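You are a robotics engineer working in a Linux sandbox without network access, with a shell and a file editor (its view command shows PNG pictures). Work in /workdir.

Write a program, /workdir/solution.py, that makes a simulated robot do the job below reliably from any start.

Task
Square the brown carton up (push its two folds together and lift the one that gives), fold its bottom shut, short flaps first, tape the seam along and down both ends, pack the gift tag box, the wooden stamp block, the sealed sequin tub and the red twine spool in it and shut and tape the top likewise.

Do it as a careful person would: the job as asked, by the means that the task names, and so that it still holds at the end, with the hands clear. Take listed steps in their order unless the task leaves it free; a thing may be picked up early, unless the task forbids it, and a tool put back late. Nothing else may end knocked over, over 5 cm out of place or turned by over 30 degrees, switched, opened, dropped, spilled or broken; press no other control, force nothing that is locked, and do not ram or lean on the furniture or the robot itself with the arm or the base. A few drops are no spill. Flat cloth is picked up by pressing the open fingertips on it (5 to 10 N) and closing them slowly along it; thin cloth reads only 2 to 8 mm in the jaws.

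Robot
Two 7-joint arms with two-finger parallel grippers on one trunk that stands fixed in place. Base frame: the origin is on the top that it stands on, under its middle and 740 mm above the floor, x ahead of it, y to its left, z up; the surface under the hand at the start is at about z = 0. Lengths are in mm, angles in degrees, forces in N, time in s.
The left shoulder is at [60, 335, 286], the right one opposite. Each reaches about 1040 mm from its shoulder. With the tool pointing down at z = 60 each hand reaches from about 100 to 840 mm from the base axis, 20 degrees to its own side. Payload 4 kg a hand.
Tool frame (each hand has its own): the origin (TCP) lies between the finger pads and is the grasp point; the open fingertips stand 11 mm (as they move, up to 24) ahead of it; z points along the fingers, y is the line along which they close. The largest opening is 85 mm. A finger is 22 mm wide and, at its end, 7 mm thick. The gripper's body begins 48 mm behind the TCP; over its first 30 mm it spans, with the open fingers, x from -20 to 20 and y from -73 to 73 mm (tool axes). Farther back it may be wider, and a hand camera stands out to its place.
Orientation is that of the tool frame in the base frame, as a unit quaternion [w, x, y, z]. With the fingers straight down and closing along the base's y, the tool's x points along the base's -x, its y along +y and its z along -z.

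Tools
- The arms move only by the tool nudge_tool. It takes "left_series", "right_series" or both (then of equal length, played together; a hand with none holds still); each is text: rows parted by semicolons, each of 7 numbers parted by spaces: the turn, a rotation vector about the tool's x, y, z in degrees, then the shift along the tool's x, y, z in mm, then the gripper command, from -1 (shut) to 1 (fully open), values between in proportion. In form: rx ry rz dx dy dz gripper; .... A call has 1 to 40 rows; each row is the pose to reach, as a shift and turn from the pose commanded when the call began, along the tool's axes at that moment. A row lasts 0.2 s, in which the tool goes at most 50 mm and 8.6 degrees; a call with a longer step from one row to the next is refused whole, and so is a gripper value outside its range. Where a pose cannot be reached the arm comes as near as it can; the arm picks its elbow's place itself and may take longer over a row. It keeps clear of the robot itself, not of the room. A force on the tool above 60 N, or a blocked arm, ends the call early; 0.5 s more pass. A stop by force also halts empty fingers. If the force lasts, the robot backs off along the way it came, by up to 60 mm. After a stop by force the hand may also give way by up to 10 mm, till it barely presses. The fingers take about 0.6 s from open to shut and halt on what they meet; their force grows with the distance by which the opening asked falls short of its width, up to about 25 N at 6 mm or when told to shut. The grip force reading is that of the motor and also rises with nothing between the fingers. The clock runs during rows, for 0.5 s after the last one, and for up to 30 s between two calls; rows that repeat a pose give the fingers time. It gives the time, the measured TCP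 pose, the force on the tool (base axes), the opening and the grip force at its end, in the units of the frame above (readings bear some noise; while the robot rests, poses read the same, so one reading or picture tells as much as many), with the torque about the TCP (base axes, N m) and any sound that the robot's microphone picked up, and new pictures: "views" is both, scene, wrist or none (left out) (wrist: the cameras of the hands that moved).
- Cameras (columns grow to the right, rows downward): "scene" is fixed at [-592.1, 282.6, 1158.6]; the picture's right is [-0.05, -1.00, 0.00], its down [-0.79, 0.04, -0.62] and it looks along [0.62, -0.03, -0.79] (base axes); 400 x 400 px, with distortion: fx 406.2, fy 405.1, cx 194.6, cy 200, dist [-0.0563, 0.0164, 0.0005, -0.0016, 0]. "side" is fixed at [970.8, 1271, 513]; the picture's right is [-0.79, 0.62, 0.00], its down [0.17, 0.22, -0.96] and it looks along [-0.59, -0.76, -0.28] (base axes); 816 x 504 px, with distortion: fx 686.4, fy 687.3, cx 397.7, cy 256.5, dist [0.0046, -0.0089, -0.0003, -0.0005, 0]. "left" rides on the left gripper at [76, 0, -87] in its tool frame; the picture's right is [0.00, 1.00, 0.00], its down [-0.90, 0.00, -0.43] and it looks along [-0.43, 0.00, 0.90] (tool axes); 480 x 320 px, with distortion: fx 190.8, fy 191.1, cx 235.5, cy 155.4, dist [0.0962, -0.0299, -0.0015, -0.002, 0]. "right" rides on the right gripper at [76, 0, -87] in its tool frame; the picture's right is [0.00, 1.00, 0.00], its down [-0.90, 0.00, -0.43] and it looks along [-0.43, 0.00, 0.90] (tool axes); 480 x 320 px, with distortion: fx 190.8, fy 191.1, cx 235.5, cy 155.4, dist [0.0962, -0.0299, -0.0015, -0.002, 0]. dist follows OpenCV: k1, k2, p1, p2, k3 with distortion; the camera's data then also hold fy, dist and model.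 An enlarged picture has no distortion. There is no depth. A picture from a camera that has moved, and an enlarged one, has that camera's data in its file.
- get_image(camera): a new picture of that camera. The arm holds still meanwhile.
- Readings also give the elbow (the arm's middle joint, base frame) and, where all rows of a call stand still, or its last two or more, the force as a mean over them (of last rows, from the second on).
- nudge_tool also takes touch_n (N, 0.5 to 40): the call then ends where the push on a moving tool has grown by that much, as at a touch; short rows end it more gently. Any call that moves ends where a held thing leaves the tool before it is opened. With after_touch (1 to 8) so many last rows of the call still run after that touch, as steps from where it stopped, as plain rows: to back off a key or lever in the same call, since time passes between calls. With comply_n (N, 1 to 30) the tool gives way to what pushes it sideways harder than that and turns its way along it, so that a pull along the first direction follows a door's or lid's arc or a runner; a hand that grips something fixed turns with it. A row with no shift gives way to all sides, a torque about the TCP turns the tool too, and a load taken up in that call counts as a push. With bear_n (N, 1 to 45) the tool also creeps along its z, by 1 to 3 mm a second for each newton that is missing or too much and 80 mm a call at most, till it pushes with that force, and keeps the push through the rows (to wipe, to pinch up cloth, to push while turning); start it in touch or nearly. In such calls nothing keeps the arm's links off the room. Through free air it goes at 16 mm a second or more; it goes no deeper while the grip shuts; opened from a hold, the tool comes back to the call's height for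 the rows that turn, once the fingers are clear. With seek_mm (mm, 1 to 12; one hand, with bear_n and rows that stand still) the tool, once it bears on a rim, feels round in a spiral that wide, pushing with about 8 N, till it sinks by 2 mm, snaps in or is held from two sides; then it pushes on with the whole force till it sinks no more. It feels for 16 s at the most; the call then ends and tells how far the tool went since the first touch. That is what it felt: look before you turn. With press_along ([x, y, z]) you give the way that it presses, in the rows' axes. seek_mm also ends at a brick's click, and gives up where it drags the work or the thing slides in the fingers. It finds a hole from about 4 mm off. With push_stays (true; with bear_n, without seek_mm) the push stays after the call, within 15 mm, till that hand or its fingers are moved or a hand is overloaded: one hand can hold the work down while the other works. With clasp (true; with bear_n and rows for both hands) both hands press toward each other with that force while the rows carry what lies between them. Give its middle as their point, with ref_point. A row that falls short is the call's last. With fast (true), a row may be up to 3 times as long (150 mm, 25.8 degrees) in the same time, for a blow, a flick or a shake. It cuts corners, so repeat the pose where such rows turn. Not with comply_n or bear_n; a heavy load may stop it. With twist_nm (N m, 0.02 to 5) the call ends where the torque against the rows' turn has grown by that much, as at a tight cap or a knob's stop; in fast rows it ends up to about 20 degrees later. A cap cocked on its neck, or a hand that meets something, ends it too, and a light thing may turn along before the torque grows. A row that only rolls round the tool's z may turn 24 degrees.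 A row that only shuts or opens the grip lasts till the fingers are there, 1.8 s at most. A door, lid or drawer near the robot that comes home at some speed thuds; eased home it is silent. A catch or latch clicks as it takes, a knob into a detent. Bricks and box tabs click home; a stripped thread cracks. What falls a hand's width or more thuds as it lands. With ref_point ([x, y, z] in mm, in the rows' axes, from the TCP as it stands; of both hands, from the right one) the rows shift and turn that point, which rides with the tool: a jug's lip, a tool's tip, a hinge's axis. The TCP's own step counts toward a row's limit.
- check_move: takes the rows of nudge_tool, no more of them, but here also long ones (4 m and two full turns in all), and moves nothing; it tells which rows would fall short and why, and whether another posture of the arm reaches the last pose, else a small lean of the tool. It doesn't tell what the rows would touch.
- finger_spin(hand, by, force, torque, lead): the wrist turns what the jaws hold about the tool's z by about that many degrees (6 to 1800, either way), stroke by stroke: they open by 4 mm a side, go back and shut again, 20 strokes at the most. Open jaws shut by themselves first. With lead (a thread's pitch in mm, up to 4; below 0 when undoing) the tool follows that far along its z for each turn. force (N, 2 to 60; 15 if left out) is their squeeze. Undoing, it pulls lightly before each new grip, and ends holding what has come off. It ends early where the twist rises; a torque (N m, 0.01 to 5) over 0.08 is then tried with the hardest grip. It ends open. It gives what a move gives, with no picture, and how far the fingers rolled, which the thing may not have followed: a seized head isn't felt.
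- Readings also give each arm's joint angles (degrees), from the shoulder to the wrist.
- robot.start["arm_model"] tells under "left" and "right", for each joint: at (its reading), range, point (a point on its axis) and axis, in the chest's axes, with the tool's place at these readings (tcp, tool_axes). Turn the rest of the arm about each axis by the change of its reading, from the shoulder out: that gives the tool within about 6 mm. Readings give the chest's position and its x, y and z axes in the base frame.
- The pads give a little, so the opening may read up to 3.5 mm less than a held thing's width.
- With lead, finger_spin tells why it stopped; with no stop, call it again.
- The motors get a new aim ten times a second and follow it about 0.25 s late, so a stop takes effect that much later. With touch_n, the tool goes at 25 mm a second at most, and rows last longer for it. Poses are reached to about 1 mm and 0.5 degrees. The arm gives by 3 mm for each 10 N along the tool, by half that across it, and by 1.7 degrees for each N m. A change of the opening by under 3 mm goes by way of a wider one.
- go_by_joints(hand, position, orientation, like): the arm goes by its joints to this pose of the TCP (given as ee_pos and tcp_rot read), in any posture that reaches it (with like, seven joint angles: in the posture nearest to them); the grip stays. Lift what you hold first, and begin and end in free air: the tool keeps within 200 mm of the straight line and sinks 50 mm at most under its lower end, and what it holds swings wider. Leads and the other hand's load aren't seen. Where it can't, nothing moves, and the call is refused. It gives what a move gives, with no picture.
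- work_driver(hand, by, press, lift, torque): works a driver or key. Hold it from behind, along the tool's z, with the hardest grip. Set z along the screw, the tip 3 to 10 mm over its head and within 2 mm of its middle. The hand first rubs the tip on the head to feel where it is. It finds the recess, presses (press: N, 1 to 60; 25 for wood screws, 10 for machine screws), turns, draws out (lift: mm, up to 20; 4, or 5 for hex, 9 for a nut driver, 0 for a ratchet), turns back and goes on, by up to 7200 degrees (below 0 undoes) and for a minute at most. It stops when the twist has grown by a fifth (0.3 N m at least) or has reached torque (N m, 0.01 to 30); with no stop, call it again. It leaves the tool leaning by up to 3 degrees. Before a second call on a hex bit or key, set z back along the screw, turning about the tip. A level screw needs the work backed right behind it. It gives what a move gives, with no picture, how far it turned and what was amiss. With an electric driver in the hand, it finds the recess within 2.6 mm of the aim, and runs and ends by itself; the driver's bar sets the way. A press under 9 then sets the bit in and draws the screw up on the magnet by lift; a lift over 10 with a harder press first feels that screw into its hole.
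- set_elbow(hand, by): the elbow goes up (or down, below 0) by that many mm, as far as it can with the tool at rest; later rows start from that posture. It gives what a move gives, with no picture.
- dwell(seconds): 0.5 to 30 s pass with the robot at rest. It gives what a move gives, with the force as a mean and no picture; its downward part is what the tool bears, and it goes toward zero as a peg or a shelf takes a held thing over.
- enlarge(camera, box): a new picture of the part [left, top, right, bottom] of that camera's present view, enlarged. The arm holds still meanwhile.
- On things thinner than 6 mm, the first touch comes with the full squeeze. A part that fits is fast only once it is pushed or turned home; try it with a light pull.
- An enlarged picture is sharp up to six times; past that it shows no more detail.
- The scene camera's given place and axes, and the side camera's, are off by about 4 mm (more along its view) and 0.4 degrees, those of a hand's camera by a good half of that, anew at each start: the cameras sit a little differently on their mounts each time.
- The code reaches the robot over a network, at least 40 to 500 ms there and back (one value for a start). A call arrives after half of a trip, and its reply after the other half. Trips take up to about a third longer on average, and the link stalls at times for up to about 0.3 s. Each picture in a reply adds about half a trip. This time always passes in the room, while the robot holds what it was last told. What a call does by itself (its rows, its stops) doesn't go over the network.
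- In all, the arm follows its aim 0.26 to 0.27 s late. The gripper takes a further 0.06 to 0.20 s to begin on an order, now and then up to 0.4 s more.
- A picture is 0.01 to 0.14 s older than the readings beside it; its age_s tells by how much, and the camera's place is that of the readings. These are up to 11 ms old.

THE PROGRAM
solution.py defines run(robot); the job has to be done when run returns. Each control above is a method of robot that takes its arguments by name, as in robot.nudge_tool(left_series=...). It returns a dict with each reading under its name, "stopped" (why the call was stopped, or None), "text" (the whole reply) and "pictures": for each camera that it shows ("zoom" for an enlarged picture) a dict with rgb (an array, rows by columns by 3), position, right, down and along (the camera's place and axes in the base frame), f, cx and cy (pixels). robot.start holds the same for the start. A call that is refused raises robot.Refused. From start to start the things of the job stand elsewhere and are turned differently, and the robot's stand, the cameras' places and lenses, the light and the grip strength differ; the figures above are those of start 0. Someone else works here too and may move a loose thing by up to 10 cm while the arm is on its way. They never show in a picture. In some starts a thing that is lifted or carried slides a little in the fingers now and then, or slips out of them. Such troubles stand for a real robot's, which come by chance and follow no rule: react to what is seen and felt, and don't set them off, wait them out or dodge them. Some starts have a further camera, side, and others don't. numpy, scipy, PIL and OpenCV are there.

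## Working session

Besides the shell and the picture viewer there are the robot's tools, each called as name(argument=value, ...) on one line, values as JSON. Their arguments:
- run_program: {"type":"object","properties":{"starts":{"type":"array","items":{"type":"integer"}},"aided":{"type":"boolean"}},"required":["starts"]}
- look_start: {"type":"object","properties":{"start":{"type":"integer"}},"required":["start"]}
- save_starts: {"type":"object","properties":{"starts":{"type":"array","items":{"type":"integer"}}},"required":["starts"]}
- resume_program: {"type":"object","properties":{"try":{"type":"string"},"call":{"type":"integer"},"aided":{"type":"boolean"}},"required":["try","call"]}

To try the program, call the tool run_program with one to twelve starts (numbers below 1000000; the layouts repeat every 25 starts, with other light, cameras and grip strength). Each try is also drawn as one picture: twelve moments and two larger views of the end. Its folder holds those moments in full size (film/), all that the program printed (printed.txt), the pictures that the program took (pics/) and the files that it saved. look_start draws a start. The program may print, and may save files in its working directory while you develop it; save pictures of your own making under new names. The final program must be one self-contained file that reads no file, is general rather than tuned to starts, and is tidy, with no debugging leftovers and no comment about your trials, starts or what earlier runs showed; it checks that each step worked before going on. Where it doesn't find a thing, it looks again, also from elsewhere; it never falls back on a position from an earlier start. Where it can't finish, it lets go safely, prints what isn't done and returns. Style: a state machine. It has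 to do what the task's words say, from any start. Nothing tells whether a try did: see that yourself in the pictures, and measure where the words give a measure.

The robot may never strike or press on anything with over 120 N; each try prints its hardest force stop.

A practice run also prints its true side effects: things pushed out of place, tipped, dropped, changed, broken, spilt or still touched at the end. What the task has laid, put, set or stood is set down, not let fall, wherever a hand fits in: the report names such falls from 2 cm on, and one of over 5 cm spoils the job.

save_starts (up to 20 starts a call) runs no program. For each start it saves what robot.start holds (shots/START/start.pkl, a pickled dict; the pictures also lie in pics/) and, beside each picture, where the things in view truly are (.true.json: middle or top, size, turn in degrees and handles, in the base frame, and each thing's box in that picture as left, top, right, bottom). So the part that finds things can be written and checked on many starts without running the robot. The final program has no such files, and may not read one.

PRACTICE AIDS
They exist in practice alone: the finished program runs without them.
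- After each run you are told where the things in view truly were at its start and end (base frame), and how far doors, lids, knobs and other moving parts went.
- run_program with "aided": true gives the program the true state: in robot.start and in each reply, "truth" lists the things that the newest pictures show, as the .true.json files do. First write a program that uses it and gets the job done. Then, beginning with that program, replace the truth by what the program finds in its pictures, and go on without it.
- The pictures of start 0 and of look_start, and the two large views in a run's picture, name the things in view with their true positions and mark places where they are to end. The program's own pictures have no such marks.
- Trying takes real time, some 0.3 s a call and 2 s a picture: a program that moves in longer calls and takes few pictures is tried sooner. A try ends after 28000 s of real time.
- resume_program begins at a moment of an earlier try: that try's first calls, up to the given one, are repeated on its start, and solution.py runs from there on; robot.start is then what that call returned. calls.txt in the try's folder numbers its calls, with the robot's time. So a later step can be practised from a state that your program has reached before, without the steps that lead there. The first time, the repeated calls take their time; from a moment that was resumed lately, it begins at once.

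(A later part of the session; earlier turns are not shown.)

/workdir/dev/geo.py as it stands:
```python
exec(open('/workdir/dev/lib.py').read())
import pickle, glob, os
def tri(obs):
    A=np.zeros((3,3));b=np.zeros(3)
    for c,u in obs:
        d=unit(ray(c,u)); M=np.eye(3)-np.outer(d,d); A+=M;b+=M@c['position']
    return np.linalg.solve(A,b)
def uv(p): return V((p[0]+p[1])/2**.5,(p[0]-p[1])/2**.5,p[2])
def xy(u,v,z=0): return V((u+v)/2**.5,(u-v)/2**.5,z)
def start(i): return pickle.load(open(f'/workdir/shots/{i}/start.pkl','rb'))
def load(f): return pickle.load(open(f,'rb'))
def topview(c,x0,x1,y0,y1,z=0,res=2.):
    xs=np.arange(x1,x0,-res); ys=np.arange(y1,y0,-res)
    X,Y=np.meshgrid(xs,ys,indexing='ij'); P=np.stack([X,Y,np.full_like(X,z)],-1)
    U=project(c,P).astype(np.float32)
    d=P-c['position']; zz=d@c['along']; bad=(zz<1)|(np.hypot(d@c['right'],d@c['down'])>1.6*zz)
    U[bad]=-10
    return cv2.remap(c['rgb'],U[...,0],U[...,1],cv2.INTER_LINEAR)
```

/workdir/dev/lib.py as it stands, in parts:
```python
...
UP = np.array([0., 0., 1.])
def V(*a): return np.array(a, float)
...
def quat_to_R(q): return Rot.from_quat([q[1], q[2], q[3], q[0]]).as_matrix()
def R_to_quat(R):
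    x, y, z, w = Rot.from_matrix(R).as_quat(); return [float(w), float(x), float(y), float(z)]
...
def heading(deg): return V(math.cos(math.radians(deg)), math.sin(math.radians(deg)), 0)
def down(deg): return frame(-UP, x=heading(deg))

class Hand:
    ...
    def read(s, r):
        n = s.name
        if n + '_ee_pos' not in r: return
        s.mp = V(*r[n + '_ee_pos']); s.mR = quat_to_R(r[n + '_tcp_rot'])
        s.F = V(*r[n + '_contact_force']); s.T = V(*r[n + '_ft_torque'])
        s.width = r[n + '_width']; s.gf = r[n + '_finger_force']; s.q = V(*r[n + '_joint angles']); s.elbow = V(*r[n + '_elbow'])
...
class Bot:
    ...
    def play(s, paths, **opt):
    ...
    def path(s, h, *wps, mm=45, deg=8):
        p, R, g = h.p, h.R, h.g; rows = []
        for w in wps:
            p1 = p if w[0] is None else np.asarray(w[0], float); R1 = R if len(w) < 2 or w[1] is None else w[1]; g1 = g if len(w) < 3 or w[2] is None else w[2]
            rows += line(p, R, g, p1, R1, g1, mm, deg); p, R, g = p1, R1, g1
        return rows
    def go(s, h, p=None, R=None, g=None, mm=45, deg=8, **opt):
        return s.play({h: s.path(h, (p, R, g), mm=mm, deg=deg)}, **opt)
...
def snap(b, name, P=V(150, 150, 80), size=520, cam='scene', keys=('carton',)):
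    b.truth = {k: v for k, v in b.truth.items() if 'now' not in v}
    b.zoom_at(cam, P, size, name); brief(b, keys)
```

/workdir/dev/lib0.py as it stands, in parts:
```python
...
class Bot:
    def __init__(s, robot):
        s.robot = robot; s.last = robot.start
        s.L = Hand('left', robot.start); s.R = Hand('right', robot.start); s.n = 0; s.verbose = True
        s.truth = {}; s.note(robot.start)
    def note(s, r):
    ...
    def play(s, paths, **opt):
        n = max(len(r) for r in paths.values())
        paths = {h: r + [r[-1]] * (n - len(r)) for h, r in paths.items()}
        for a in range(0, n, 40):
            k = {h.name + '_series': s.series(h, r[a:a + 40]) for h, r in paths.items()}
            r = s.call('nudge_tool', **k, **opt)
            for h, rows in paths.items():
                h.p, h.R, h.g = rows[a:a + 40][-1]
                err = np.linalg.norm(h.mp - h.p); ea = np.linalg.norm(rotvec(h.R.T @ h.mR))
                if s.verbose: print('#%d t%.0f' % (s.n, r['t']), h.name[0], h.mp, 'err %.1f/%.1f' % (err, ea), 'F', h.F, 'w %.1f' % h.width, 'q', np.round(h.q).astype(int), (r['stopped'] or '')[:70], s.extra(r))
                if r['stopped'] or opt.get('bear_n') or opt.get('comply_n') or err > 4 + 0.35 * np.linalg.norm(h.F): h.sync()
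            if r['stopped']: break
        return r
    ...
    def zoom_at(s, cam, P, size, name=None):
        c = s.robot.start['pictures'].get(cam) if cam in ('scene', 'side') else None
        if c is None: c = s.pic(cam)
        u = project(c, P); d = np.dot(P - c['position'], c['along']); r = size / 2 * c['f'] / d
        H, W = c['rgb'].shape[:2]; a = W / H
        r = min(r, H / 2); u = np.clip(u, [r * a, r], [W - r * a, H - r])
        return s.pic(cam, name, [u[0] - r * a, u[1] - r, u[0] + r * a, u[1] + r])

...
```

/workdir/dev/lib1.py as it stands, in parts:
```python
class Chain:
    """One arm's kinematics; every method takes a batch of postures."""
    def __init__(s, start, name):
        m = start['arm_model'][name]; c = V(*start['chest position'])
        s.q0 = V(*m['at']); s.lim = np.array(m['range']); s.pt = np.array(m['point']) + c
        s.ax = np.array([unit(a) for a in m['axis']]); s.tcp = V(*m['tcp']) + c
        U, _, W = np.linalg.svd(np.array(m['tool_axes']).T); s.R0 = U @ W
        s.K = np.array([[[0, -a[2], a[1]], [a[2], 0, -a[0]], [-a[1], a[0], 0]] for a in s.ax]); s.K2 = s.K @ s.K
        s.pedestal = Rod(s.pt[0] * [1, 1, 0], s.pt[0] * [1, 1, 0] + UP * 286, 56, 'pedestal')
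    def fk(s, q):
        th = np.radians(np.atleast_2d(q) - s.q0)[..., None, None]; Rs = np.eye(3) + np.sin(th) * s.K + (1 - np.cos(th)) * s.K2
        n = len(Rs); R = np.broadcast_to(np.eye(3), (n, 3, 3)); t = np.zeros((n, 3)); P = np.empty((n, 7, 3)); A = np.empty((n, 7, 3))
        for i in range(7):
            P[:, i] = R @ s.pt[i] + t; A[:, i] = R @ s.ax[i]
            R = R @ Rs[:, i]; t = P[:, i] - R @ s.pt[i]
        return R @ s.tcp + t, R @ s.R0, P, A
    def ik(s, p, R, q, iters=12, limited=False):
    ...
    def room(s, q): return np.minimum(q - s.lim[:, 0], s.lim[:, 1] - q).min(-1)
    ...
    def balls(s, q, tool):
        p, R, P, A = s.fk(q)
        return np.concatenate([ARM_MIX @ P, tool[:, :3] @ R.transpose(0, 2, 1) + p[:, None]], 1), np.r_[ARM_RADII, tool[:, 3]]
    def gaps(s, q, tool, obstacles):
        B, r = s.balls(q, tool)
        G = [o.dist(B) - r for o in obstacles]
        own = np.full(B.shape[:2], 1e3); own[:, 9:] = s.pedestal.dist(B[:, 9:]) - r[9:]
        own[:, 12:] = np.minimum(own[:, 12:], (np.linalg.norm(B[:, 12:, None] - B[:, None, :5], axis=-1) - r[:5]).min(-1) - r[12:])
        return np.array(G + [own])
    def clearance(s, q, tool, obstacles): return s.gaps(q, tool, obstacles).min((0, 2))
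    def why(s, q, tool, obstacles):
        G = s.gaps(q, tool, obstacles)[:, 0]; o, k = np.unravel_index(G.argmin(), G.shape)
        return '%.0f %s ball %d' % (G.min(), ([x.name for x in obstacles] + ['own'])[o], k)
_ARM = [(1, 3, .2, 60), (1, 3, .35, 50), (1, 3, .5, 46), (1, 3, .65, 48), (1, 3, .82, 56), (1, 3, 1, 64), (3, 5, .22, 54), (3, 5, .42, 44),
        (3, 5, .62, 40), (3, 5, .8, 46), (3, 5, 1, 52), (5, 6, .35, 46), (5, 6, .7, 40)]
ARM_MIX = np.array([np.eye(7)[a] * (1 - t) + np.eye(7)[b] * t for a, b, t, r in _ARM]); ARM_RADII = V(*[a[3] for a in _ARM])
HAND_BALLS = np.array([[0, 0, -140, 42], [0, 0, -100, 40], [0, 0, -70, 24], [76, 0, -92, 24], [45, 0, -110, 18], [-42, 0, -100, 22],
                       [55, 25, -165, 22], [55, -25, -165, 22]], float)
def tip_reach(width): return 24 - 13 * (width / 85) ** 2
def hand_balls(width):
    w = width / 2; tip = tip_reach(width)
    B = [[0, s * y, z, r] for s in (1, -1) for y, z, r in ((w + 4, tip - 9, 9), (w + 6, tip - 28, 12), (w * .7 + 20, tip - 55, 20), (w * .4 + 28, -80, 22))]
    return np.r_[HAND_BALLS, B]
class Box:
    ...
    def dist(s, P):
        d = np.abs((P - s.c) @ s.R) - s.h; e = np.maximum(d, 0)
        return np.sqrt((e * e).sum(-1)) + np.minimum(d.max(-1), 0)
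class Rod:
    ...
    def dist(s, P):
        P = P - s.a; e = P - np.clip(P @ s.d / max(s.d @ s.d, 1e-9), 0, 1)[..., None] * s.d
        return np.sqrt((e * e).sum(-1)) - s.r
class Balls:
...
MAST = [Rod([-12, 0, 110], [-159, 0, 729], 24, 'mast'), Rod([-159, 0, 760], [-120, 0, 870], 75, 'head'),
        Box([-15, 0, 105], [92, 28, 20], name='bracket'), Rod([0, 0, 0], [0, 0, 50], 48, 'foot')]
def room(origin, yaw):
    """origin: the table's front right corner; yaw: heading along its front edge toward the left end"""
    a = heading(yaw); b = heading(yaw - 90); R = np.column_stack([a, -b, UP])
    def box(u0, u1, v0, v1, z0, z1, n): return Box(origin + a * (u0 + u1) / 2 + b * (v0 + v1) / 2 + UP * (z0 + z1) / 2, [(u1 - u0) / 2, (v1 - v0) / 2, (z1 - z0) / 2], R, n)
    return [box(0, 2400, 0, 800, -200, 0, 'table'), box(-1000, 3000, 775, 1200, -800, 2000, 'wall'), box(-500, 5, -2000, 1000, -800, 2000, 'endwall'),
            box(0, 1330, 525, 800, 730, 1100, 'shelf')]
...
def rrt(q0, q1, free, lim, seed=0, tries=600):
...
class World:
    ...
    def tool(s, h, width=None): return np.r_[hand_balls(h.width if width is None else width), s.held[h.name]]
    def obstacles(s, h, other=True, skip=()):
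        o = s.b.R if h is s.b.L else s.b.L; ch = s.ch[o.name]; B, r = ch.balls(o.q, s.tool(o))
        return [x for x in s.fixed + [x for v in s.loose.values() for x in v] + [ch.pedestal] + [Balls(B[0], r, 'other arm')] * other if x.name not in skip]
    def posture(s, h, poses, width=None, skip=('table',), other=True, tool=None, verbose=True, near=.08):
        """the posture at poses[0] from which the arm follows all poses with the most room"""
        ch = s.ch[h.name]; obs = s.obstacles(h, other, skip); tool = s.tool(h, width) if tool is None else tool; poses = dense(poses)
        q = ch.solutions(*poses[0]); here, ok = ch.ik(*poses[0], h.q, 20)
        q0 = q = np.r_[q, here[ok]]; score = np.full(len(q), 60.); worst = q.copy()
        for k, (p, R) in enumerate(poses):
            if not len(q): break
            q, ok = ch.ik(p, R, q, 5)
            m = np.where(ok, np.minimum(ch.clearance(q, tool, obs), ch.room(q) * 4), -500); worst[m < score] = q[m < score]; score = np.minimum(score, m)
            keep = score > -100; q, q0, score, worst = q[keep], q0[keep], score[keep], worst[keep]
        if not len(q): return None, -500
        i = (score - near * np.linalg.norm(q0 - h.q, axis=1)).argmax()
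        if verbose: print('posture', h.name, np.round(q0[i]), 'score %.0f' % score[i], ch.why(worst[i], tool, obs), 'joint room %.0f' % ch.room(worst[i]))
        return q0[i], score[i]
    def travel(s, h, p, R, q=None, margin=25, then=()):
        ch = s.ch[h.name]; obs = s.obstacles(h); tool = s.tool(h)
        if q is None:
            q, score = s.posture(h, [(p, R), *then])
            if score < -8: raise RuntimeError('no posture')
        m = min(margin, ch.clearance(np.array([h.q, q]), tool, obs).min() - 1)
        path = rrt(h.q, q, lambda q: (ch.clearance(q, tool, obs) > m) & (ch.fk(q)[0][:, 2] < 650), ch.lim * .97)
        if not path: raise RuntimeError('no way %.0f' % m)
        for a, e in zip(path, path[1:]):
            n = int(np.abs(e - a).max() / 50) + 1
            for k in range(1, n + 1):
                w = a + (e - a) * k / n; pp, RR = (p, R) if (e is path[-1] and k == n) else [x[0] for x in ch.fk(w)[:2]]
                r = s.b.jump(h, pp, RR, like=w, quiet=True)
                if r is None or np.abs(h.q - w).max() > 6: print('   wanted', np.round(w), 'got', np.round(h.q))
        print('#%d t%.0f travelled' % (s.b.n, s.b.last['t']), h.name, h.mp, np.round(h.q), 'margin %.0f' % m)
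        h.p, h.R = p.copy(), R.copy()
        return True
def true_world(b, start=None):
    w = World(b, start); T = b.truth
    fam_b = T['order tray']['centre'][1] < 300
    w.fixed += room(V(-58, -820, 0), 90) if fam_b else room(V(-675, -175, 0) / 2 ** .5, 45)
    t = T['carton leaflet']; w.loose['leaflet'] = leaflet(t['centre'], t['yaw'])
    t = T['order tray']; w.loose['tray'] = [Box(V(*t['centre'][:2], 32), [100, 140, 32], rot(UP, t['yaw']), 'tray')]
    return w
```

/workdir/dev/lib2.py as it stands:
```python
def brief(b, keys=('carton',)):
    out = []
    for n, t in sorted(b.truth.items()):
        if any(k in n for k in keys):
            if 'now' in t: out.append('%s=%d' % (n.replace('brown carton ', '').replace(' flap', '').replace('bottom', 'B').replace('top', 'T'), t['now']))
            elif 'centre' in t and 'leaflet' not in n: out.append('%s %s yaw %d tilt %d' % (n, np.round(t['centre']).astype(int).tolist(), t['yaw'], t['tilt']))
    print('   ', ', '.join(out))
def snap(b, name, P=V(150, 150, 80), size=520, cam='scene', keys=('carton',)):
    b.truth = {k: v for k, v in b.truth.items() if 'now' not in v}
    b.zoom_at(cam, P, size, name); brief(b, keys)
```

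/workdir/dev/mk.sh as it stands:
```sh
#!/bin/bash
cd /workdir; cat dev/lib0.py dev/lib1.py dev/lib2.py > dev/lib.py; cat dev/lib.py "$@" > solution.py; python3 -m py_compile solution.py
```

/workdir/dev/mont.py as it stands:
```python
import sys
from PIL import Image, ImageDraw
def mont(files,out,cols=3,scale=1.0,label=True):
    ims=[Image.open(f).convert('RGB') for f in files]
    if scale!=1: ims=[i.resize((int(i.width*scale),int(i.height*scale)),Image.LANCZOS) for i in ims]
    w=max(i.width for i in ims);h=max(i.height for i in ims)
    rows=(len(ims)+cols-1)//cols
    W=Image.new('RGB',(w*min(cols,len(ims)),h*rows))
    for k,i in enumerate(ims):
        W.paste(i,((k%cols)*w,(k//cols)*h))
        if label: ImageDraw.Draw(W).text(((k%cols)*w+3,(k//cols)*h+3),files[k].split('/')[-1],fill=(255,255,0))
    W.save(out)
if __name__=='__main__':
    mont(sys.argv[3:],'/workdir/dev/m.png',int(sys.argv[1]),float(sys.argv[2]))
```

run_program(starts=[3], aided=true)

```text
start 3: the program crashed; ended at 22 s after 16 calls; force stops 0; side effects: none; picture: runs/015_start3/film.png
truly, at the start (base frame, mm): brown carton middle [113.0, 198.0, 2.0], turned -135.0 degrees; gift tag box middle [264.0, 372.0, 20.0], turned 107.0 degrees; brown carton inside top [82.0, 230.0, 79.0], turned -135.0 degrees; wooden stamp block middle [440.0, 370.0, 16.0], turned 100.0 degrees; sealed sequin tub middle [412.0, 459.0, 29.0], turned 104.0 degrees; red twine spool middle [344.0, 402.0, 34.0], turned -76.0 degrees; carton leaflet middle [325.0, -14.0, 133.0], turned -135.0 degrees; order tray middle [351.0, 394.0, 5.0], turned 104.0 degrees
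truly, at the end (base frame, mm): brown carton middle [96.0, 212.0, 2.0], turned -134.0 degrees; gift tag box middle [264.0, 372.0, 20.0], turned 107.0 degrees; brown carton inside top [65.0, 244.0, 79.0], turned -134.0 degrees; wooden stamp block middle [440.0, 370.0, 16.0], turned 100.0 degrees; sealed sequin tub middle [412.0, 459.0, 29.0], turned 104.0 degrees; red twine spool middle [344.0, 402.0, 34.0], turned -76.0 degrees; brown carton left wall middle [121.0, 237.0, 8.0], turned to 2.0 degrees (shut 90.0, open 0.0); brown carton left bottom flap middle [60.0, 297.0, 8.0], turned to 0.0 degrees (shut 90.0, open 0.0); brown carton left top flap middle [182.0, 178.0, 8.0], turned to 0.0 degrees (shut 90.0, open 0.0); brown carton front bottom flap middle [33.0, 275.0, 2.0], turned to 0.1 degrees (shut 90.0, open 0.0); brown carton front top flap middle [160.0, 150.0, 2.0], turned to 0.1 degrees (shut 90.0, open 0.0); brown carton back wall middle [-9.0, 105.0, 11.0], turned to 178.0 degrees (shut 90.0, open 0.0); brown carton back bottom flap middle [-72.0, 168.0, 11.0], turned to 0.0 degrees (shut 90.0, open 0.0); brown carton back top flap middle [55.0, 43.0, 11.0], turned to 0.0 degrees (shut 90.0, open 0.0); order tray middle [351.0, 394.0, 5.0], turned 104.0 degrees; carton leaflet middle [325.0, -14.0, 133.0], turned -135.0 degrees
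truly, parts that move: brown carton back top flap turns from 90 (shut) to 0 (open) degrees: 0 at the start, 0 to 0 on the way, 0 at the end; brown carton front top flap turns from 90 (shut) to 0 (open) degrees: 0 at the start, 0 to 0.1 on the way, 0.1 at the end; brown carton left top flap turns from 90 (shut) to 0 (open) degrees: 0 at the start, 0 to 0 on the way, 0 at the end; brown carton left wall turns from 90 (shut) to 0 (open) degrees: 2 at the start, 2 to 2 on the way, 2 at the end; brown carton back wall turns from 90 (shut) to 0 (open) degrees: 178 at the start, 178 to 178 on the way, 178 at the end; brown carton left bottom flap turns from 90 (shut) to 0 (open) degrees: 0 at the start, 0 to 0 on the way, 0 at the end; brown carton front bottom flap turns from 90 (shut) to 0 (open) degrees: 0 at the start, 0 to 0.1 on the way, 0.1 at the end; brown carton back bottom flap turns from 90 (shut) to 0 (open) degrees: 0 at the start, 0 to 0 on the way, 0 at the end
5  0.2] w 85.1 q [ -82  -50 -154   89  -27   48  -16]  
#7 t13 r [107.9 190.9  22.8] err 13.0/0.1 F [ 0.  -0.8  1.5] w 85.1 q [ -82  -51 -154   89  -28   47  -15] stopped in row 1 (right hand): the force on the tool changed by as muc 
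#8 t15 r [107.6 191.2  22. ] err 0.9/0.2 F [-0.3 -4.4 11.7] w 85.6 q [ -82  -51 -154   89  -28   47  -15]  
#9 t16 r [ 90.4 211.4  22.4] err 37.6/42.7 F [0.3 0.  1. ] w 85.2 q [ -80  -53 -152   85  -29   50  -20] stopped in row 6 (right hand): the arm was blocked (hand on something  
    brown carton [96, 212, 2] yaw -134 tilt 0, back B=0, back T=0, back wall=178, front B=0, front T=0, left B=0, left T=0, left wall=2
#11 t17 r [ 91.  209.2  82.4] err 2.3/0.2 F [1.7 0.7 0.3] w 42.4 q [ -79  -47 -150   83  -26   56  -22]  
#12 t18 r [102.1 220.3  80.2] err 120.2/2.9 F [ 0.3  0.5 -0.2] w 42.4 q [ -80  -49 -150   80  -26   58  -21]  right hand out of reach, approached as far as the arm can: row 1 (row 1: the arm would meet the robot's body; short by 30.0 mm and 1.0 degrees)
#13 t19 r [102.3 220.2  80.2] err 128.0/0.2 F [ 0.1  0.7 -0.5] w 42.4 q [ -80  -49 -150   81  -26   58  -21]  right hand out of reach, approached as far as the arm can: row 1 (row 1: the arm would meet the robot's body; short by 44.0 mm and 0.0 degrees)
#14 t20 r [102.2 220.2  80.2] err 138.9/0.0 F [ 0.4 -0.7 -0.3] w 42.4 q [ -80  -49 -150   81  -26   58  -21]  right hand out of reach, approached as far as the arm can: row 1 (row 1: the arm would meet the robot's body; short by 34.0 mm and 0.0 degrees)
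#15 t20 r [101.9 220.   82.3] err 0.4/0.0 F [ 0.3  0.3 -0.8] w 42.4 q [ -80  -49 -150   80  -26   58  -21]  
#16 t22 l [396.4 500.6 326.6] err 0.1/0.0 F [0.4 1.3 0.1] w 42.9 q [  -4   10   28   93   -5   78 -148]  
posture left [ 96.  22. -27. 115.  14.  46.   3.] score -66 -66 mast ball 10 joint room 30
Traceback (most recent call last):
  File "solution.py", line 330, in run
    w.travel(L,c+ex*285+UP*150,Rl,then=[(c+ex*285+UP*20,Rl),(c+ex*200+UP*130,Rl),(c+ex*110+UP*160,Rl)])
    ~~~~~~~~^^^^^^^^^^^^^^^^^^^^^^^^^^^^^^^^^^^^^^^^^^^^^^^^^^^^^^^^^^^^^^^^^^^^^^^^^^^^^^^^^^^^^^^^^^^
  File "solution.py", line 282, in travel
    if score < -8: raise RuntimeError('no posture')
                   ^^^^^^^^^^^^^^^^^^^^^^^^^^^^^^^^
RuntimeError: no posture
```

```bash
cd /workdir; head -8 runs/015_start3/printed.txt; python3 dev/mont.py 2 1.6 runs/014_start3/a1.png runs/015_start3/a1.png; sed -i "s/(r\['stopped'\] or '')\[:70\]/(r['stopped'] or '').split(';')[0].replace('the force on the tool changed by as much as was asked', 'touch')/" dev/lib0.py
```

```text
posture right [ -89.  -38. -165.   84.  -11.   60.  -29.] score 19 19 tray ball 27 joint room 19
#5 t10 travelled right [105.9 191.2 150.1] [ -87.  -38. -162.   83.  -13.   61.  -27.] margin 25
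#6 t12 r [108.3 192.   34.2] err 2.7/0.3 F [-0.3 -0.5  0.2] w 85.1 q [ -82  -50 -154   89  -27   48  -16]  
#7 t13 r [107.9 190.9  22.8] err 13.0/0.1 F [ 0.  -0.8  1.5] w 85.1 q [ -82  -51 -154   89  -28   47  -15] stopped in row 1 (right hand): the force on the tool changed by as muc 
#8 t15 r [107.6 191.2  22. ] err 0.9/0.2 F [-0.3 -4.4 11.7] w 85.6 q [ -82  -51 -154   89  -28   47  -15]  
#9 t16 r [ 90.4 211.4  22.4] err 37.6/42.7 F [0.3 0.  1. ] w 85.2 q [ -80  -53 -152   85  -29   50  -20] stopped in row 6 (right hand): the arm was blocked (hand on something  
    brown carton [96, 212, 2] yaw -134 tilt 0, back B=0, back T=0, back wall=178, front B=0, front T=0, left B=0, left T=0, left wall=2
#11 t17 r [ 91.  209.2  82.4] err 2.3/0.2 F [1.7 0.7 0.3] w 42.4 q [ -79  -47 -150   83  -26   56  -22]  
```

View /workdir/dev/m.png

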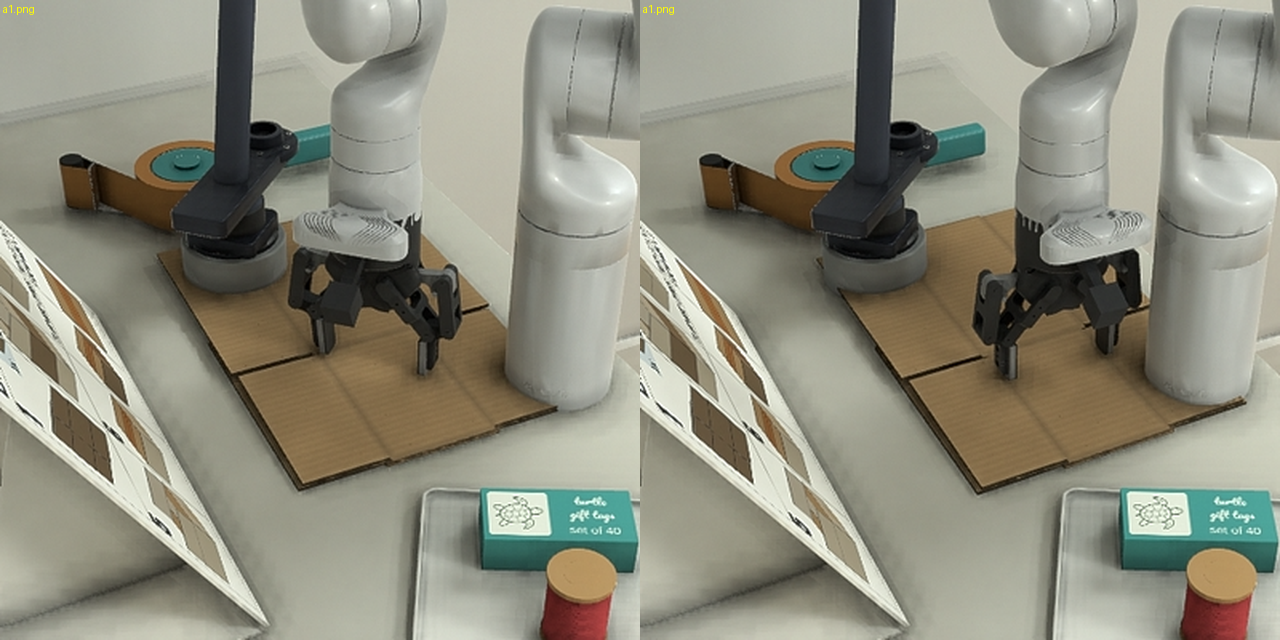

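```bash
cd /workdir; python3 - <<'E'
s=open('/workdir/dev/lib1.py').read()
a=s.index('_ARM = ['); e=s.index('HAND_BALLS = ')
s=s[:a]+'''_ARM = [(1, 3, 0, 1, 32, 52), (1, 3, 0, 1, -32, 52), (1, 3, .2, 1, 22, 46), (1, 3, .2, 1, -22, 46), (1, 3, .38, 1, 0, 50), (1, 3, .52, 1, 0, 46), (1, 3, .66, 1, 0, 50),
        (1, 3, .82, 3, 20, 44), (1, 3, .82, 3, -20, 44), (1, 3, 1, 3, 30, 50), (1, 3, 1, 3, -30, 50), (3, 5, .25, 3, 18, 42), (3, 5, .25, 3, -18, 42),
        (3, 5, .45, 3, 0, 42), (3, 5, .62, 3, 0, 40), (3, 5, .8, 5, 0, 50), (3, 5, 1, 5, 27, 42), (3, 5, 1, 5, -27, 42), (5, 6, .35, 5, 0, 52), (5, 6, .7, 5, 0, 40)]
ARM_MIX = np.array([np.eye(7)[a] * (1 - t) + np.eye(7)[b] * t for a, b, t, j, off, r in _ARM])
ARM_SIDE = np.array([np.eye(7)[j] * off for a, b, t, j, off, r in _ARM]); ARM_RADII = V(*[a[5] for a in _ARM])
'''+s[e:]
s=s.replace("[ARM_MIX @ P, tool","[ARM_MIX @ P + ARM_SIDE @ A, tool")
s=s.replace("own[:, 9:] = s.pedestal.dist(B[:, 9:]) - r[9:]","own[:, 15:] = s.pedestal.dist(B[:, 15:]) - r[15:]")
s=s.replace("own[:, 12:] = np.minimum(own[:, 12:], (np.linalg.norm(B[:, 12:, None] - B[:, None, :5], axis=-1) - r[:5]).min(-1) - r[12:])","own[:, 18:] = np.minimum(own[:, 18:], (np.linalg.norm(B[:, 18:, None] - B[:, None, :7], axis=-1) - r[:7]).min(-1) - r[18:])")
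s=s.replace("UP * 286, 56, 'pedestal')","UP * 230, 52, 'pedestal')")
s=s.replace("[55, 25, -165, 22], [55, -25, -165, 22]]","[58, 30, -160, 22], [58, -30, -160, 22]]")
s=s.replace("G = [o.dist(B) - r for o in obstacles]","G = [o.dist(B) - r + (1e3 * (np.arange(len(r)) < 2)) for o in obstacles]")
open('/workdir/dev/lib1.py','w').write(s)
E
dev/mk.sh; cat > dev/t.py <<'E'
exec(open('dev/geo.py').read())
st=start(3); L=Chain(st,'left');Rr=Chain(st,'right')
ql=V(-4,10,28,93,-5,78,-148); B,r=L.balls(ql,hand_balls(85)); obs=MAST+[L.pedestal,Balls(B[0],r,'other')]
for q in [(-80,-53,-152,85,-29,50,-20),(-80,-49,-150,80,-26,58,-21),(-92,-58,-151,62,-26,66,-16),(-78,-60,-46,104,-45,117,-156),(-50,-51,-39,124,-29,98,-175),(-74,-52,-37,117,-30,107,-140)]:
    print(Rr.why(V(*q),hand_balls(43),obs))
E
python3 dev/t.py
cat > dev/e2.py <<'E'
def carton(b):
    t=b.truth['brown carton']; return V(*t['centre'])*[1,1,0], t['yaw'], heading(t['yaw'])
def run(robot):
    b = Bot(robot); w=true_world(b); L,R_=b.L,b.R
    c,yaw,ex=carton(b)
    P=c+ex*60+heading(yaw+90)*30; R=down(yaw+180)
    D=heading(45)*170+heading(-45)*30
    w.travel(R_,P+UP*150,R,then=[(P+UP*20,R),(P+D+UP*20,R),(P+D+UP*80,R),(c+D+ex*285+UP*80,R),(c+D+ex*285+UP*25,R)])
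    b.go(R_, P+UP*35)
    b.go(R_, P+UP*10, touch_n=8)
    b.play({R_:[(R_.p,R_.R,1)]*4},bear_n=10); z=R_.p[2]
    b.play({R_:b.path(R_,(P+D+UP*z,R),mm=15,deg=4)},bear_n=10)
    snap(b,'a1')
    b.go(R_, R_.p+UP*60, g=0)
    c,yaw,ex=carton(b)
    b.go(R_, c+ex*285+UP*80, down(yaw+180),0)
    b.go(R_, c+ex*285+UP*35)
    b.go(R_, c+ex*285+UP*10, touch_n=3)
    b.go(R_, R_.p+UP*2)
    Rl=down(yaw+180); b.go(L,g=0)
    w.travel(L,c-ex*130+UP*150,Rl,then=[(c-ex*130+UP*20,Rl)])
    b.go(L,c-ex*130+UP*35)
    b.go(L,c-ex*130+UP*10,touch_n=3)
    b.go(L, L.p+UP*2)
    snap(b,'a2')
E
dev/mk.sh dev/e2.py
```

```text
-8 mast ball 9
-5 other ball 16
8 other ball 16
-9 mast ball 10
-7 mast ball 9
-10 mast ball 10
```

run_program(starts=[10], aided=true)

```text
start 10: the program crashed; ended at 0 s after 0 calls; force stops 0; side effects: none; picture: runs/016_start10/film.png
truly, at the start (base frame, mm): brown carton middle [98.0, 208.0, 2.0], turned -137.0 degrees; gift tag box middle [502.0, 478.0, 20.0], turned -144.0 degrees; brown carton inside top [67.0, 241.0, 79.0], turned -137.0 degrees; wooden stamp block middle [446.0, 645.0, 16.0], turned -151.0 degrees; sealed sequin tub middle [372.0, 590.0, 29.0], turned -147.0 degrees; red twine spool middle [447.0, 544.0, 34.0], turned 33.0 degrees; order tray middle [453.0, 553.0, 5.0], turned -147.0 degrees; carton leaflet middle [280.0, -10.0, 133.0], turned -135.0 degrees
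truly, at the end (base frame, mm): brown carton middle [98.0, 208.0, 2.0], turned -137.0 degrees; gift tag box middle [502.0, 478.0, 20.0], turned -144.0 degrees; brown carton inside top [67.0, 241.0, 79.0], turned -137.0 degrees; wooden stamp block middle [446.0, 645.0, 16.0], turned -151.0 degrees; sealed sequin tub middle [372.0, 590.0, 29.0], turned -147.0 degrees; red twine spool middle [447.0, 544.0, 34.0], turned 33.0 degrees; order tray middle [453.0, 553.0, 5.0], turned -147.0 degrees; carton leaflet middle [280.0, -10.0, 133.0], turned -135.0 degrees
posture right [ 57.  43. -53.  93.  38.  64. -77.] score 28 28 bracket ball 30 joint room 41
Traceback (most recent call last):
  File "solution.py", line 321, in run
    w.travel(R_,P+UP*150,R,then=[(P+UP*20,R),(P+D+UP*20,R),(P+D+UP*80,R),(c+D+ex*285+UP*80,R),(c+D+ex*285+UP*25,R)])
    ~~~~~~~~^^^^^^^^^^^^^^^^^^^^^^^^^^^^^^^^^^^^^^^^^^^^^^^^^^^^^^^^^^^^^^^^^^^^^^^^^^^^^^^^^^^^^^^^^^^^^^^^^^^^^^^^
  File "solution.py", line 287, in travel
    if not path: raise RuntimeError('no way %.0f' % m)
                 ^^^^^^^^^^^^^^^^^^^^^^^^^^^^^^^^^^^^^
RuntimeError: no way 25
```

```bash
cd /workdir; python3 - <<'E'
s=open('/workdir/dev/lib1.py').read()
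a=s.index("        if not len(q): return None, -500"); e=s.index("        for a, e in zip(path, path[1:]):")
s=s[:a]+'''        order = np.argsort(near * np.linalg.norm(q0 - h.q, axis=1) - score)
        if verbose and len(q): i = order[0]; print('posture', h.name, np.round(q0[i]), 'score %.0f' % score[i], ch.why(worst[i], tool, obs), 'joint room %.0f' % ch.room(worst[i]))
        return [(q0[i], score[i]) for i in order]
    def travel(s, h, p, R, q=None, margin=22, then=(), least=-8, **k):
        ch = s.ch[h.name]; obs = s.obstacles(h); tool = s.tool(h); path = None; tried = []
        for q, score in ([(q, 60)] if q is not None else s.posture(h, [(p, R), *then], **k)):
            if score < least or any(np.abs(q - t).max() < 40 for t in tried) or (h is s.b.R and q[1] > 0 and s.low_roof): continue
            tried.append(q)
            m = min(margin, ch.clearance(np.array([h.q, q]), tool, obs).min() - 1)
            path = rrt(h.q, q, lambda q: (ch.clearance(q, tool, obs) > m) & (ch.fk(q)[0][:, 2] < 650), ch.lim * .97, tries=400)
            if path or len(tried) > 5: break
        if not path: raise RuntimeError('no way %s' % tried)
'''+s[e:]
s=s.replace("'margin %.0f' % m)","'margin %.0f score %.0f' % (m, score))")
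s=s.replace("    t = T['carton leaflet']","    w.low_roof = not fam_b\n    t = T['carton leaflet']")
open('/workdir/dev/lib1.py','w').write(s)
E
cat > dev/mock.py <<'E'
import sys, json, glob, pickle, time
sys.path.insert(0,'/workdir')
import numpy as np
class Mock:
    """kinematic stand-in for offline planning checks"""
    class Refused(Exception): pass
    def __init__(s, i, S):
        s.S=S; s.start=pickle.load(open(f'/workdir/shots/{i}/start.pkl','rb'))
        T={}
        for f in glob.glob(f'/workdir/shots/{i}/pics/*.true.json'):
            for t in json.load(open(f))['things']: T[t['name']]=t
        s.start['truth']=list(T.values()); s.ch={n:S.Chain(s.start,n) for n in('left','right')}
        s.q={n:np.array(s.start[n+'_joint angles'],float) for n in s.ch}; s.w={n:85. for n in s.ch}; s.t=0
    def reply(s,**k):
        r=dict(t=s.t,stopped=None,text='',pictures={},**k)
        for n in s.ch:
            p,R,P,A=s.ch[n].fk(s.q[n])
            r.update({n+'_ee_pos':p[0].tolist(),n+'_tcp_rot':s.S.R_to_quat(R[0]),n+'_contact_force':[0,0,0],n+'_ft_torque':[0,0,0],n+'_width':s.w[n],n+'_finger_force':0,n+'_joint angles':s.q[n].tolist(),n+'_elbow':P[0,3].tolist()})
        return r
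    def nudge_tool(s,**k):
        for n in s.ch:
            if n+'_series' in k:
                p0,R0=[x[0] for x in s.ch[n].fk(s.q[n])[:2]]
                rows=k[n+'_series'].split(';')
                for row in rows:
                    v=np.array(row.split(),float)
                    q,ok=s.ch[n].ik(p0+R0@v[3:6],R0@s.S.Rot.from_rotvec(np.radians(v[:3])).as_matrix(),s.q[n]); s.q[n]=q[0]; s.w[n]=(v[6]+1)*42.5
        s.t+=.2*len(rows)+.7
        return s.reply()
    def go_by_joints(s,hand,position,orientation,like=None):
        s.q[hand]=s.ch[hand].ik(np.array(position),s.S.quat_to_R(orientation),np.array(like))[0][0]; s.t+=2
        return s.reply()
    def dwell(s,seconds): return s.reply()
    def get_image(s,camera):
        r=s.reply(); r['pictures']={camera:s.start['pictures'][camera]}; return r
    def enlarge(s,camera,box):
        r=s.reply(); r['pictures']={'zoom':s.start['pictures'][camera]}; return r
if __name__=='__main__':
    import os, solution as S
    os.chdir('/tmp'); t=time.time(); S.run(Mock(int(sys.argv[1]),S)); print('cpu',time.time()-t)
E
dev/mk.sh dev/e2.py; python3 dev/mock.py 10 | grep -v '^#.* err'
```

```text
posture right [ 57.  43. -53.  93.  38.  64. -77.] score 28 28 bracket ball 30 joint room 41
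#4 t8 travelled right [ 74.6 145.1 150. ] [ -83.  -33. -162.   94.  -12.   55.  -32.] margin 22 score 21
    brown carton [98, 208, 2] yaw -137 tilt 0
posture left [ 26.  -9.  10. 149.   3.  40. -60.] score -78 19 own ball 18 joint room -19Traceback (most recent call last):
  File "/workdir/dev/mock.py", line 40, in <module>
    os.chdir('/tmp'); t=time.time(); S.run(Mock(int(sys.argv[1]),S)); print('cpu',time.time()-t)
                                     ~~~~~^^^^^^^^^^^^^^^^^^^^^^^^^^
  File "/workdir/solution.py", line 335, in run
    w.travel(L,c-ex*130+UP*150,Rl,then=[(c-ex*130+UP*20,Rl)])
    ~~~~~~~~^^^^^^^^^^^^^^^^^^^^^^^^^^^^^^^^^^^^^^^^^^^^^^^^^
  File "/workdir/solution.py", line 287, in travel
    if not path: raise RuntimeError('no way %s' % tried)
                 ^^^^^^^^^^^^^^^^^^^^^^^^^^^^^^^^^^^^^^^
RuntimeError: no way []
```

run_program(starts=[10], aided=true)

```text
start 10: the program ran to its end; ended at 40 s after 22 calls; force stops 0; side effects: none; picture: runs/017_start10/film.png
truly, at the start (base frame, mm): brown carton middle [98.0, 208.0, 2.0], turned -137.0 degrees; gift tag box middle [502.0, 478.0, 20.0], turned -144.0 degrees; brown carton inside top [67.0, 241.0, 79.0], turned -137.0 degrees; wooden stamp block middle [446.0, 645.0, 16.0], turned -151.0 degrees; sealed sequin tub middle [372.0, 590.0, 29.0], turned -147.0 degrees; red twine spool middle [447.0, 544.0, 34.0], turned 33.0 degrees; order tray middle [453.0, 553.0, 5.0], turned -147.0 degrees; carton leaflet middle [280.0, -10.0, 133.0], turned -135.0 degrees
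truly, at the end (base frame, mm): brown carton middle [234.0, 311.0, 2.0], turned -135.0 degrees; gift tag box middle [502.0, 478.0, 20.0], turned -144.0 degrees; brown carton inside top [203.0, 343.0, 79.0], turned -135.0 degrees; wooden stamp block middle [446.0, 645.0, 16.0], turned -151.0 degrees; sealed sequin tub middle [372.0, 590.0, 29.0], turned -147.0 degrees; red twine spool middle [447.0, 544.0, 34.0], turned 33.0 degrees; brown carton left wall middle [259.0, 336.0, 8.0], turned to 2.0 degrees (shut 90.0, open 0.0); brown carton left bottom flap middle [199.0, 396.0, 8.0], turned to 0.0 degrees (shut 90.0, open 0.0); brown carton left top flap middle [319.0, 275.0, 8.0], turned to 0.0 degrees (shut 90.0, open 0.0); brown carton right bottom flap middle [43.0, 241.0, 4.0], turned to -0.0 degrees (shut 90.0, open 0.0); brown carton back wall middle [128.0, 205.0, 11.0], turned to 178.0 degrees (shut 90.0, open 0.0); brown carton front bottom flap middle [172.0, 374.0, 2.0], turned to 0.0 degrees (shut 90.0, open 0.0); brown carton front top flap middle [297.0, 248.0, 2.0], turned to 0.1 degrees (shut 90.0, open 0.0); brown carton back top flap middle [190.0, 142.0, 11.0], turned to 0.4 degrees (shut 90.0, open 0.0); brown carton back bottom flap middle [65.0, 269.0, 11.0], turned to 0.0 degrees (shut 90.0, open 0.0); order tray middle [453.0, 553.0, 5.0], turned -147.0 degrees
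truly, parts that move: brown carton front top flap turns from 90 (shut) to 0 (open) degrees: 0 at the start, 0 to 0.1 on the way, 0.1 at the end; brown carton left top flap turns from 90 (shut) to 0 (open) degrees: 0 at the start, 0 to 0 on the way, 0 at the end; brown carton back top flap turns from 90 (shut) to 0 (open) degrees: 0 at the start, 0 to 0.5 on the way, 0.4 at the end; brown carton left wall turns from 90 (shut) to 0 (open) degrees: 2 at the start, 2 to 2 on the way, 2 at the end; brown carton back wall turns from 90 (shut) to 0 (open) degrees: 178 at the start, 178 to 178 on the way, 178 at the end; brown carton left bottom flap turns from 90 (shut) to 0 (open) degrees: 0 at the start, 0 to 0 on the way, 0 at the end; brown carton front bottom flap turns from 90 (shut) to 0 (open) degrees: 0 at the start, 0 to 0 on the way, 0 at the end; brown carton back bottom flap turns from 90 (shut) to 0 (open) degrees: 0 at the start, 0 to 0 on the way, 0 at the end
posture right [ 57.  43. -53.  93.  38.  64. -77.] score 28 28 bracket ball 30 joint room 41
#4 t10 travelled right [ 74.7 145.5 149.8] [ -82.  -33. -160.   94.  -12.   55.  -32.] margin 22 score 21
#5 t12 r [ 74.9 145.4  35.4] err 0.6/0.3 F [ 1.1  0.5 -0.3] w 85.3 q [ -78  -45 -154  100  -28   42  -19]  
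#6 t14 r [ 74.  145.1  23.5] err 13.5/0.2 F [0.2 0.1 2.5] w 85.3 q [ -78  -46 -154  100  -29   40  -18] stopped in row 1 (right hand): touch 
#7 t15 r [ 73.9 145.2  23.2] err 0.3/0.2 F [ 0.1 -2.  10.8] w 85.6 q [ -78  -46 -154  100  -29   40  -18]  
#8 t18 r [213.5 246.1  22.5] err 3.3/0.6 F [-1.9 -2.6 10.1] w 85.9 q [ -94  -58 -152   72  -29   57  -11]  
    brown carton [234, 310, 2] yaw -135 tilt 0, back B=0, back T=0, back wall=178, front B=0, front T=0, left B=0, left T=0, left wall=2, right T=0, right wall=2
#10 t20 r [217.5 246.5  41.6] err 41.1/0.4 F [-0.1  2.   2.4] w 43.0 q [ -93  -57 -150   71  -29   60  -10] stopped in row 2 (right hand): the held thing left the tool 
#11 t22 r [ 30.5 107.6  78.9] err 2.9/0.4 F [-0.4 -0.8 -0.2] w 43.0 q [ -67  -38 -147  105  -28   45  -21]  
#12 t23 r [ 30.6 106.8  34.4] err 3.3/0.5 F [-0.2  1.1 -0.4] w 43.0 q [ -73  -42 -156  107  -26   37  -22]  
#13 t25 r [ 30.1 107.   22.3] err 12.8/0.6 F [-0.8 -0.6  0.5] w 43.0 q [ -75  -43 -159  107  -25   35  -23] stopped in row 1 (right hand): touch 
#14 t26 r [ 31.2 107.1  23.4] err 1.4/0.0 F [ 0.4  0.  -0.1] w 43.0 q [ -75  -43 -159  107  -25   35  -23]  
#15 t27 l [445.8 488.3 254.1] err 0.1/0.0 F [ 0.3  0.2 -0.2] w 42.4 q [   7   20   40   96  -14   69 -143]  
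posture left [-15.  10.   1. 130.  -0.  40. -29.] score 26 26 tray ball 23 joint room 7
#18 t36 travelled left [325.9 403.3 150.4] [-13.  10.   3. 130.  -1.  40. -29.] margin 22 score 26
#19 t37 l [325.8 401.8  34.3] err 1.3/0.3 F [0.9 0.2 0.6] w 42.4 q [-14  30   2 138  -3  12 -27]  
#20 t39 l [325.8 402.5  22.2] err 12.2/0.2 F [-0.5  0.9  0.9] w 42.4 q [-14  32   1 138  -3   9 -26] stopped in row 1 (left hand): touch 
#21 t40 l [326.  402.3  23.2] err 1.0/0.0 F [-0.3 -0.9  0.7] w 42.4 q [-14  32   1 138  -3  10 -26]  
    brown carton [234, 311, 2] yaw -135 tilt 0, back B=0, back T=0, back wall=178, front B=0, front T=0, left B=0, left T=0, left wall=2, right B=0
```

```bash
cd /workdir; cat >> dev/lib2.py <<'E'
def carton(b):
    t=b.truth['brown carton']; return V(*t['centre'])*[1,1,0], t['yaw'], heading(t['yaw'])
def resumed(robot, n):
    import pickle
    b = Bot(robot); st = pickle.loads(bytes.fromhex(START_HEX)); b.cams = st['pictures']
    for t in st['truth']: b.truth.setdefault(t['name'], t)
    b.n = n
    return b, true_world(b, st)
E
sed -i "s/c = s.robot.start\['pictures'\].get(cam) if cam in ('scene', 'side') else None/c = s.cams.get(cam) if cam in ('scene', 'side') else None/; s/s.truth = {}; s.note(robot.start)/s.truth = {}; s.note(robot.start); s.cams = robot.start.get('pictures')/; s/H, W = c\['rgb'\].shape\[:2\]; a = W \/ H/H, W = {'scene': (400, 400), 'side': (504, 816)}.get(cam, (320, 480)); a = W \/ H/" dev/lib0.py
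cat > dev/hex.py <<'E'
import sys; sys.path.insert(0,'/workdir/dev')
import pickle,json,glob
i=int(sys.argv[1]); st=pickle.load(open(f'/workdir/shots/{i}/start.pkl','rb'))
T={}
for f in glob.glob(f'/workdir/shots/{i}/pics/*.true.json'):
    for t in json.load(open(f))['things']: T[t['name']]=t
st['truth']=list(T.values())
for p in st['pictures'].values(): p.pop('rgb')
open('/workdir/dev/hex_start.py','w').write('START_HEX=%r\n'%pickle.dumps(st).hex())
E
python3 dev/hex.py 10
cat > dev/e3.py <<'E'
def run(robot):
    b,w=resumed(robot,22); L,R_=b.L,b.R; L.g=R_.g=0
    c,yaw,ex=carton(b); P=V(200,280,80)
    b.go(R_, R_.p-ex*40, touch_n=5)
    p0=R_.p.copy()
    def arc(a): return p0+ex*(150*(math.cos(math.radians(a))-1)-1.0)+UP*150*(math.sin(math.radians(a))-math.sin(math.radians(2)))
    b.play({R_:b.path(R_,*[(arc(a),None) for a in (2,4,6,9,12,15)])})
    snap(b,'a1',P)
    b.play({R_:b.path(R_,*[(arc(a),None) for a in range(18,46,3)])})
    snap(b,'a2',P)
    b.play({R_:b.path(R_,*[(arc(a),None) for a in range(48,76,3)])})
    snap(b,'a3',P)
E
dev/mk.sh dev/hex_start.py dev/e3.py
```

```text
(no output)
```

resume_program(try="runs/017_start10", call=22, aided=true)

```text
start 10: the program ran to its end; ended at 52 s after 7 calls; force stops 0; side effects: none; picture: runs/018_start10/film.png
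truly, at the start (base frame, mm): brown carton middle [98.0, 208.0, 2.0], turned -137.0 degrees; gift tag box middle [502.0, 478.0, 20.0], turned -144.0 degrees; brown carton inside top [67.0, 241.0, 79.0], turned -137.0 degrees; wooden stamp block middle [446.0, 645.0, 16.0], turned -151.0 degrees; sealed sequin tub middle [372.0, 590.0, 29.0], turned -147.0 degrees; red twine spool middle [447.0, 544.0, 34.0], turned 33.0 degrees; order tray middle [453.0, 553.0, 5.0], turned -147.0 degrees; carton leaflet middle [280.0, -10.0, 133.0], turned -135.0 degrees
truly, at the end (base frame, mm): brown carton middle [239.0, 315.0, 2.0], turned -134.0 degrees; gift tag box middle [502.0, 478.0, 20.0], turned -144.0 degrees; brown carton inside top [207.0, 345.0, 79.0], turned -134.0 degrees; wooden stamp block middle [446.0, 645.0, 16.0], turned -151.0 degrees; sealed sequin tub middle [372.0, 590.0, 29.0], turned -147.0 degrees; red twine spool middle [447.0, 544.0, 34.0], turned 33.0 degrees; brown carton left wall middle [264.0, 340.0, 8.0], turned to 2.0 degrees (shut 90.0, open 0.0); brown carton left top flap middle [325.0, 282.0, 8.0], turned to 0.2 degrees (shut 90.0, open 0.0); brown carton left bottom flap middle [202.0, 399.0, 8.0], turned to 0.6 degrees (shut 90.0, open 0.0); brown carton back wall middle [136.0, 206.0, 11.0], turned to 178.0 degrees (shut 90.0, open 0.0); brown carton front top flap middle [304.0, 253.0, 2.0], turned to 0.1 degrees (shut 90.0, open 0.0); brown carton front bottom flap middle [175.0, 376.0, 2.0], turned to -0.2 degrees (shut 90.0, open 0.0); brown carton right wall middle [112.0, 180.0, 4.0], turned to 2.0 degrees (shut 90.0, open 0.0); brown carton back bottom flap middle [72.0, 267.0, 11.0], turned to 0.1 degrees (shut 90.0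, open 0.0); brown carton right bottom flap middle [50.0, 239.0, 5.0], turned to -0.1 degrees (shut 90.0, open 0.0); brown carton back top flap middle [201.0, 145.0, 11.0], turned to 0.4 degrees (shut 90.0, open 0.0)
truly, parts that move: brown carton front top flap turns from 90 (shut) to 0 (open) degrees: 0 at the start, 0 to 0.1 on the way, 0.1 at the end; brown carton left top flap turns from 90 (shut) to 0 (open) degrees: 0 at the start, 0 to 0.2 on the way, 0.2 at the end; brown carton back top flap turns from 90 (shut) to 0 (open) degrees: 0 at the start, 0 to 0.5 on the way, 0.4 at the end; brown carton left wall turns from 90 (shut) to 0 (open) degrees: 2 at the start, 2 to 2 on the way, 2 at the end; brown carton back wall turns from 90 (shut) to 0 (open) degrees: 178 at the start, 178 to 178 on the way, 178 at the end; brown carton left bottom flap turns from 90 (shut) to 0 (open) degrees: 0 at the start, 0 to 0.6 on the way, 0.6 at the end; brown carton front bottom flap turns from 90 (shut) to 0 (open) degrees: 0 at the start, -0.2 to 0 on the way, -0.2 at the end; brown carton back bottom flap turns from 90 (shut) to 0 (open) degrees: 0 at the start, 0 to 1.3 on the way, 0.1 at the end
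#23 t43 r [ 50.6 127.4  23.9] err 11.7/0.0 F [-0.6 -0.1 -0.4] w 42.7 q [ -77  -45 -157  103  -26   38  -20] stopped in row 1 (right hand): touch 
#24 t45 r [ 53.9 129.4  56.5] err 2.7/0.4 F [-2.4 -3.2 -1. ] w 42.7 q [ -74  -42 -152  101  -27   44  -19]  
    brown carton [244, 320, 12] yaw -135 tilt 5, back T=0, back wall=178, front B=0, front T=0, left B=0, left T=0, left wall=2, right B=0, right T=0, right wall=2
#26 t48 r [ 86.2 160.2 128.5] err 5.5/1.1 F [ 1.4 -0.4  2.2] w 42.7 q [ -77  -38 -148   92  -23   57  -20]  
    brown carton [239, 315, 2] yaw -134 tilt 0, back B=0, back wall=178, front B=0, front T=0, left B=0, left T=0, left wall=2, right B=0, right T=0, right wall=2
#28 t51 r [125.4 205.7 160.4] err 5.6/1.0 F [-0.2 -0.1  0.3] w 42.7 q [ -82  -42 -147   78  -23   67  -19]  
    brown carton [239, 315, 2] yaw -134 tilt 0, back B=0, back T=0, back wall=178, front B=0, front T=0, left B=0, left T=0, left wall=2, right B=0, right wall=2
```

```bash
cd /workdir; cat > dev/e3.py <<'E'
def run(robot):
    b,w=resumed(robot,23); L,R_=b.L,b.R; L.g=R_.g=0
    c,yaw,ex=carton(b); P=V(200,280,80); ex=heading(-135)
    p0=R_.p.copy()
    b.go(R_,p0-ex*3)
    b.go(R_,p0-ex*4+UP*20,mm=5)
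    for d in (6,8,10,13):
        b.go(R_,p0-ex*d+UP*20,mm=1); print('      L',L.mp,L.F)
        if d in (8,13): snap(b,'a%d'%d,P)
    b.go(R_,p0-ex*20+UP*55,mm=4); print('      L',L.mp,L.F)
    snap(b,'a20',P)
E
dev/mk.sh dev/hex_start.py dev/e3.py
```

```text
(no output)
```

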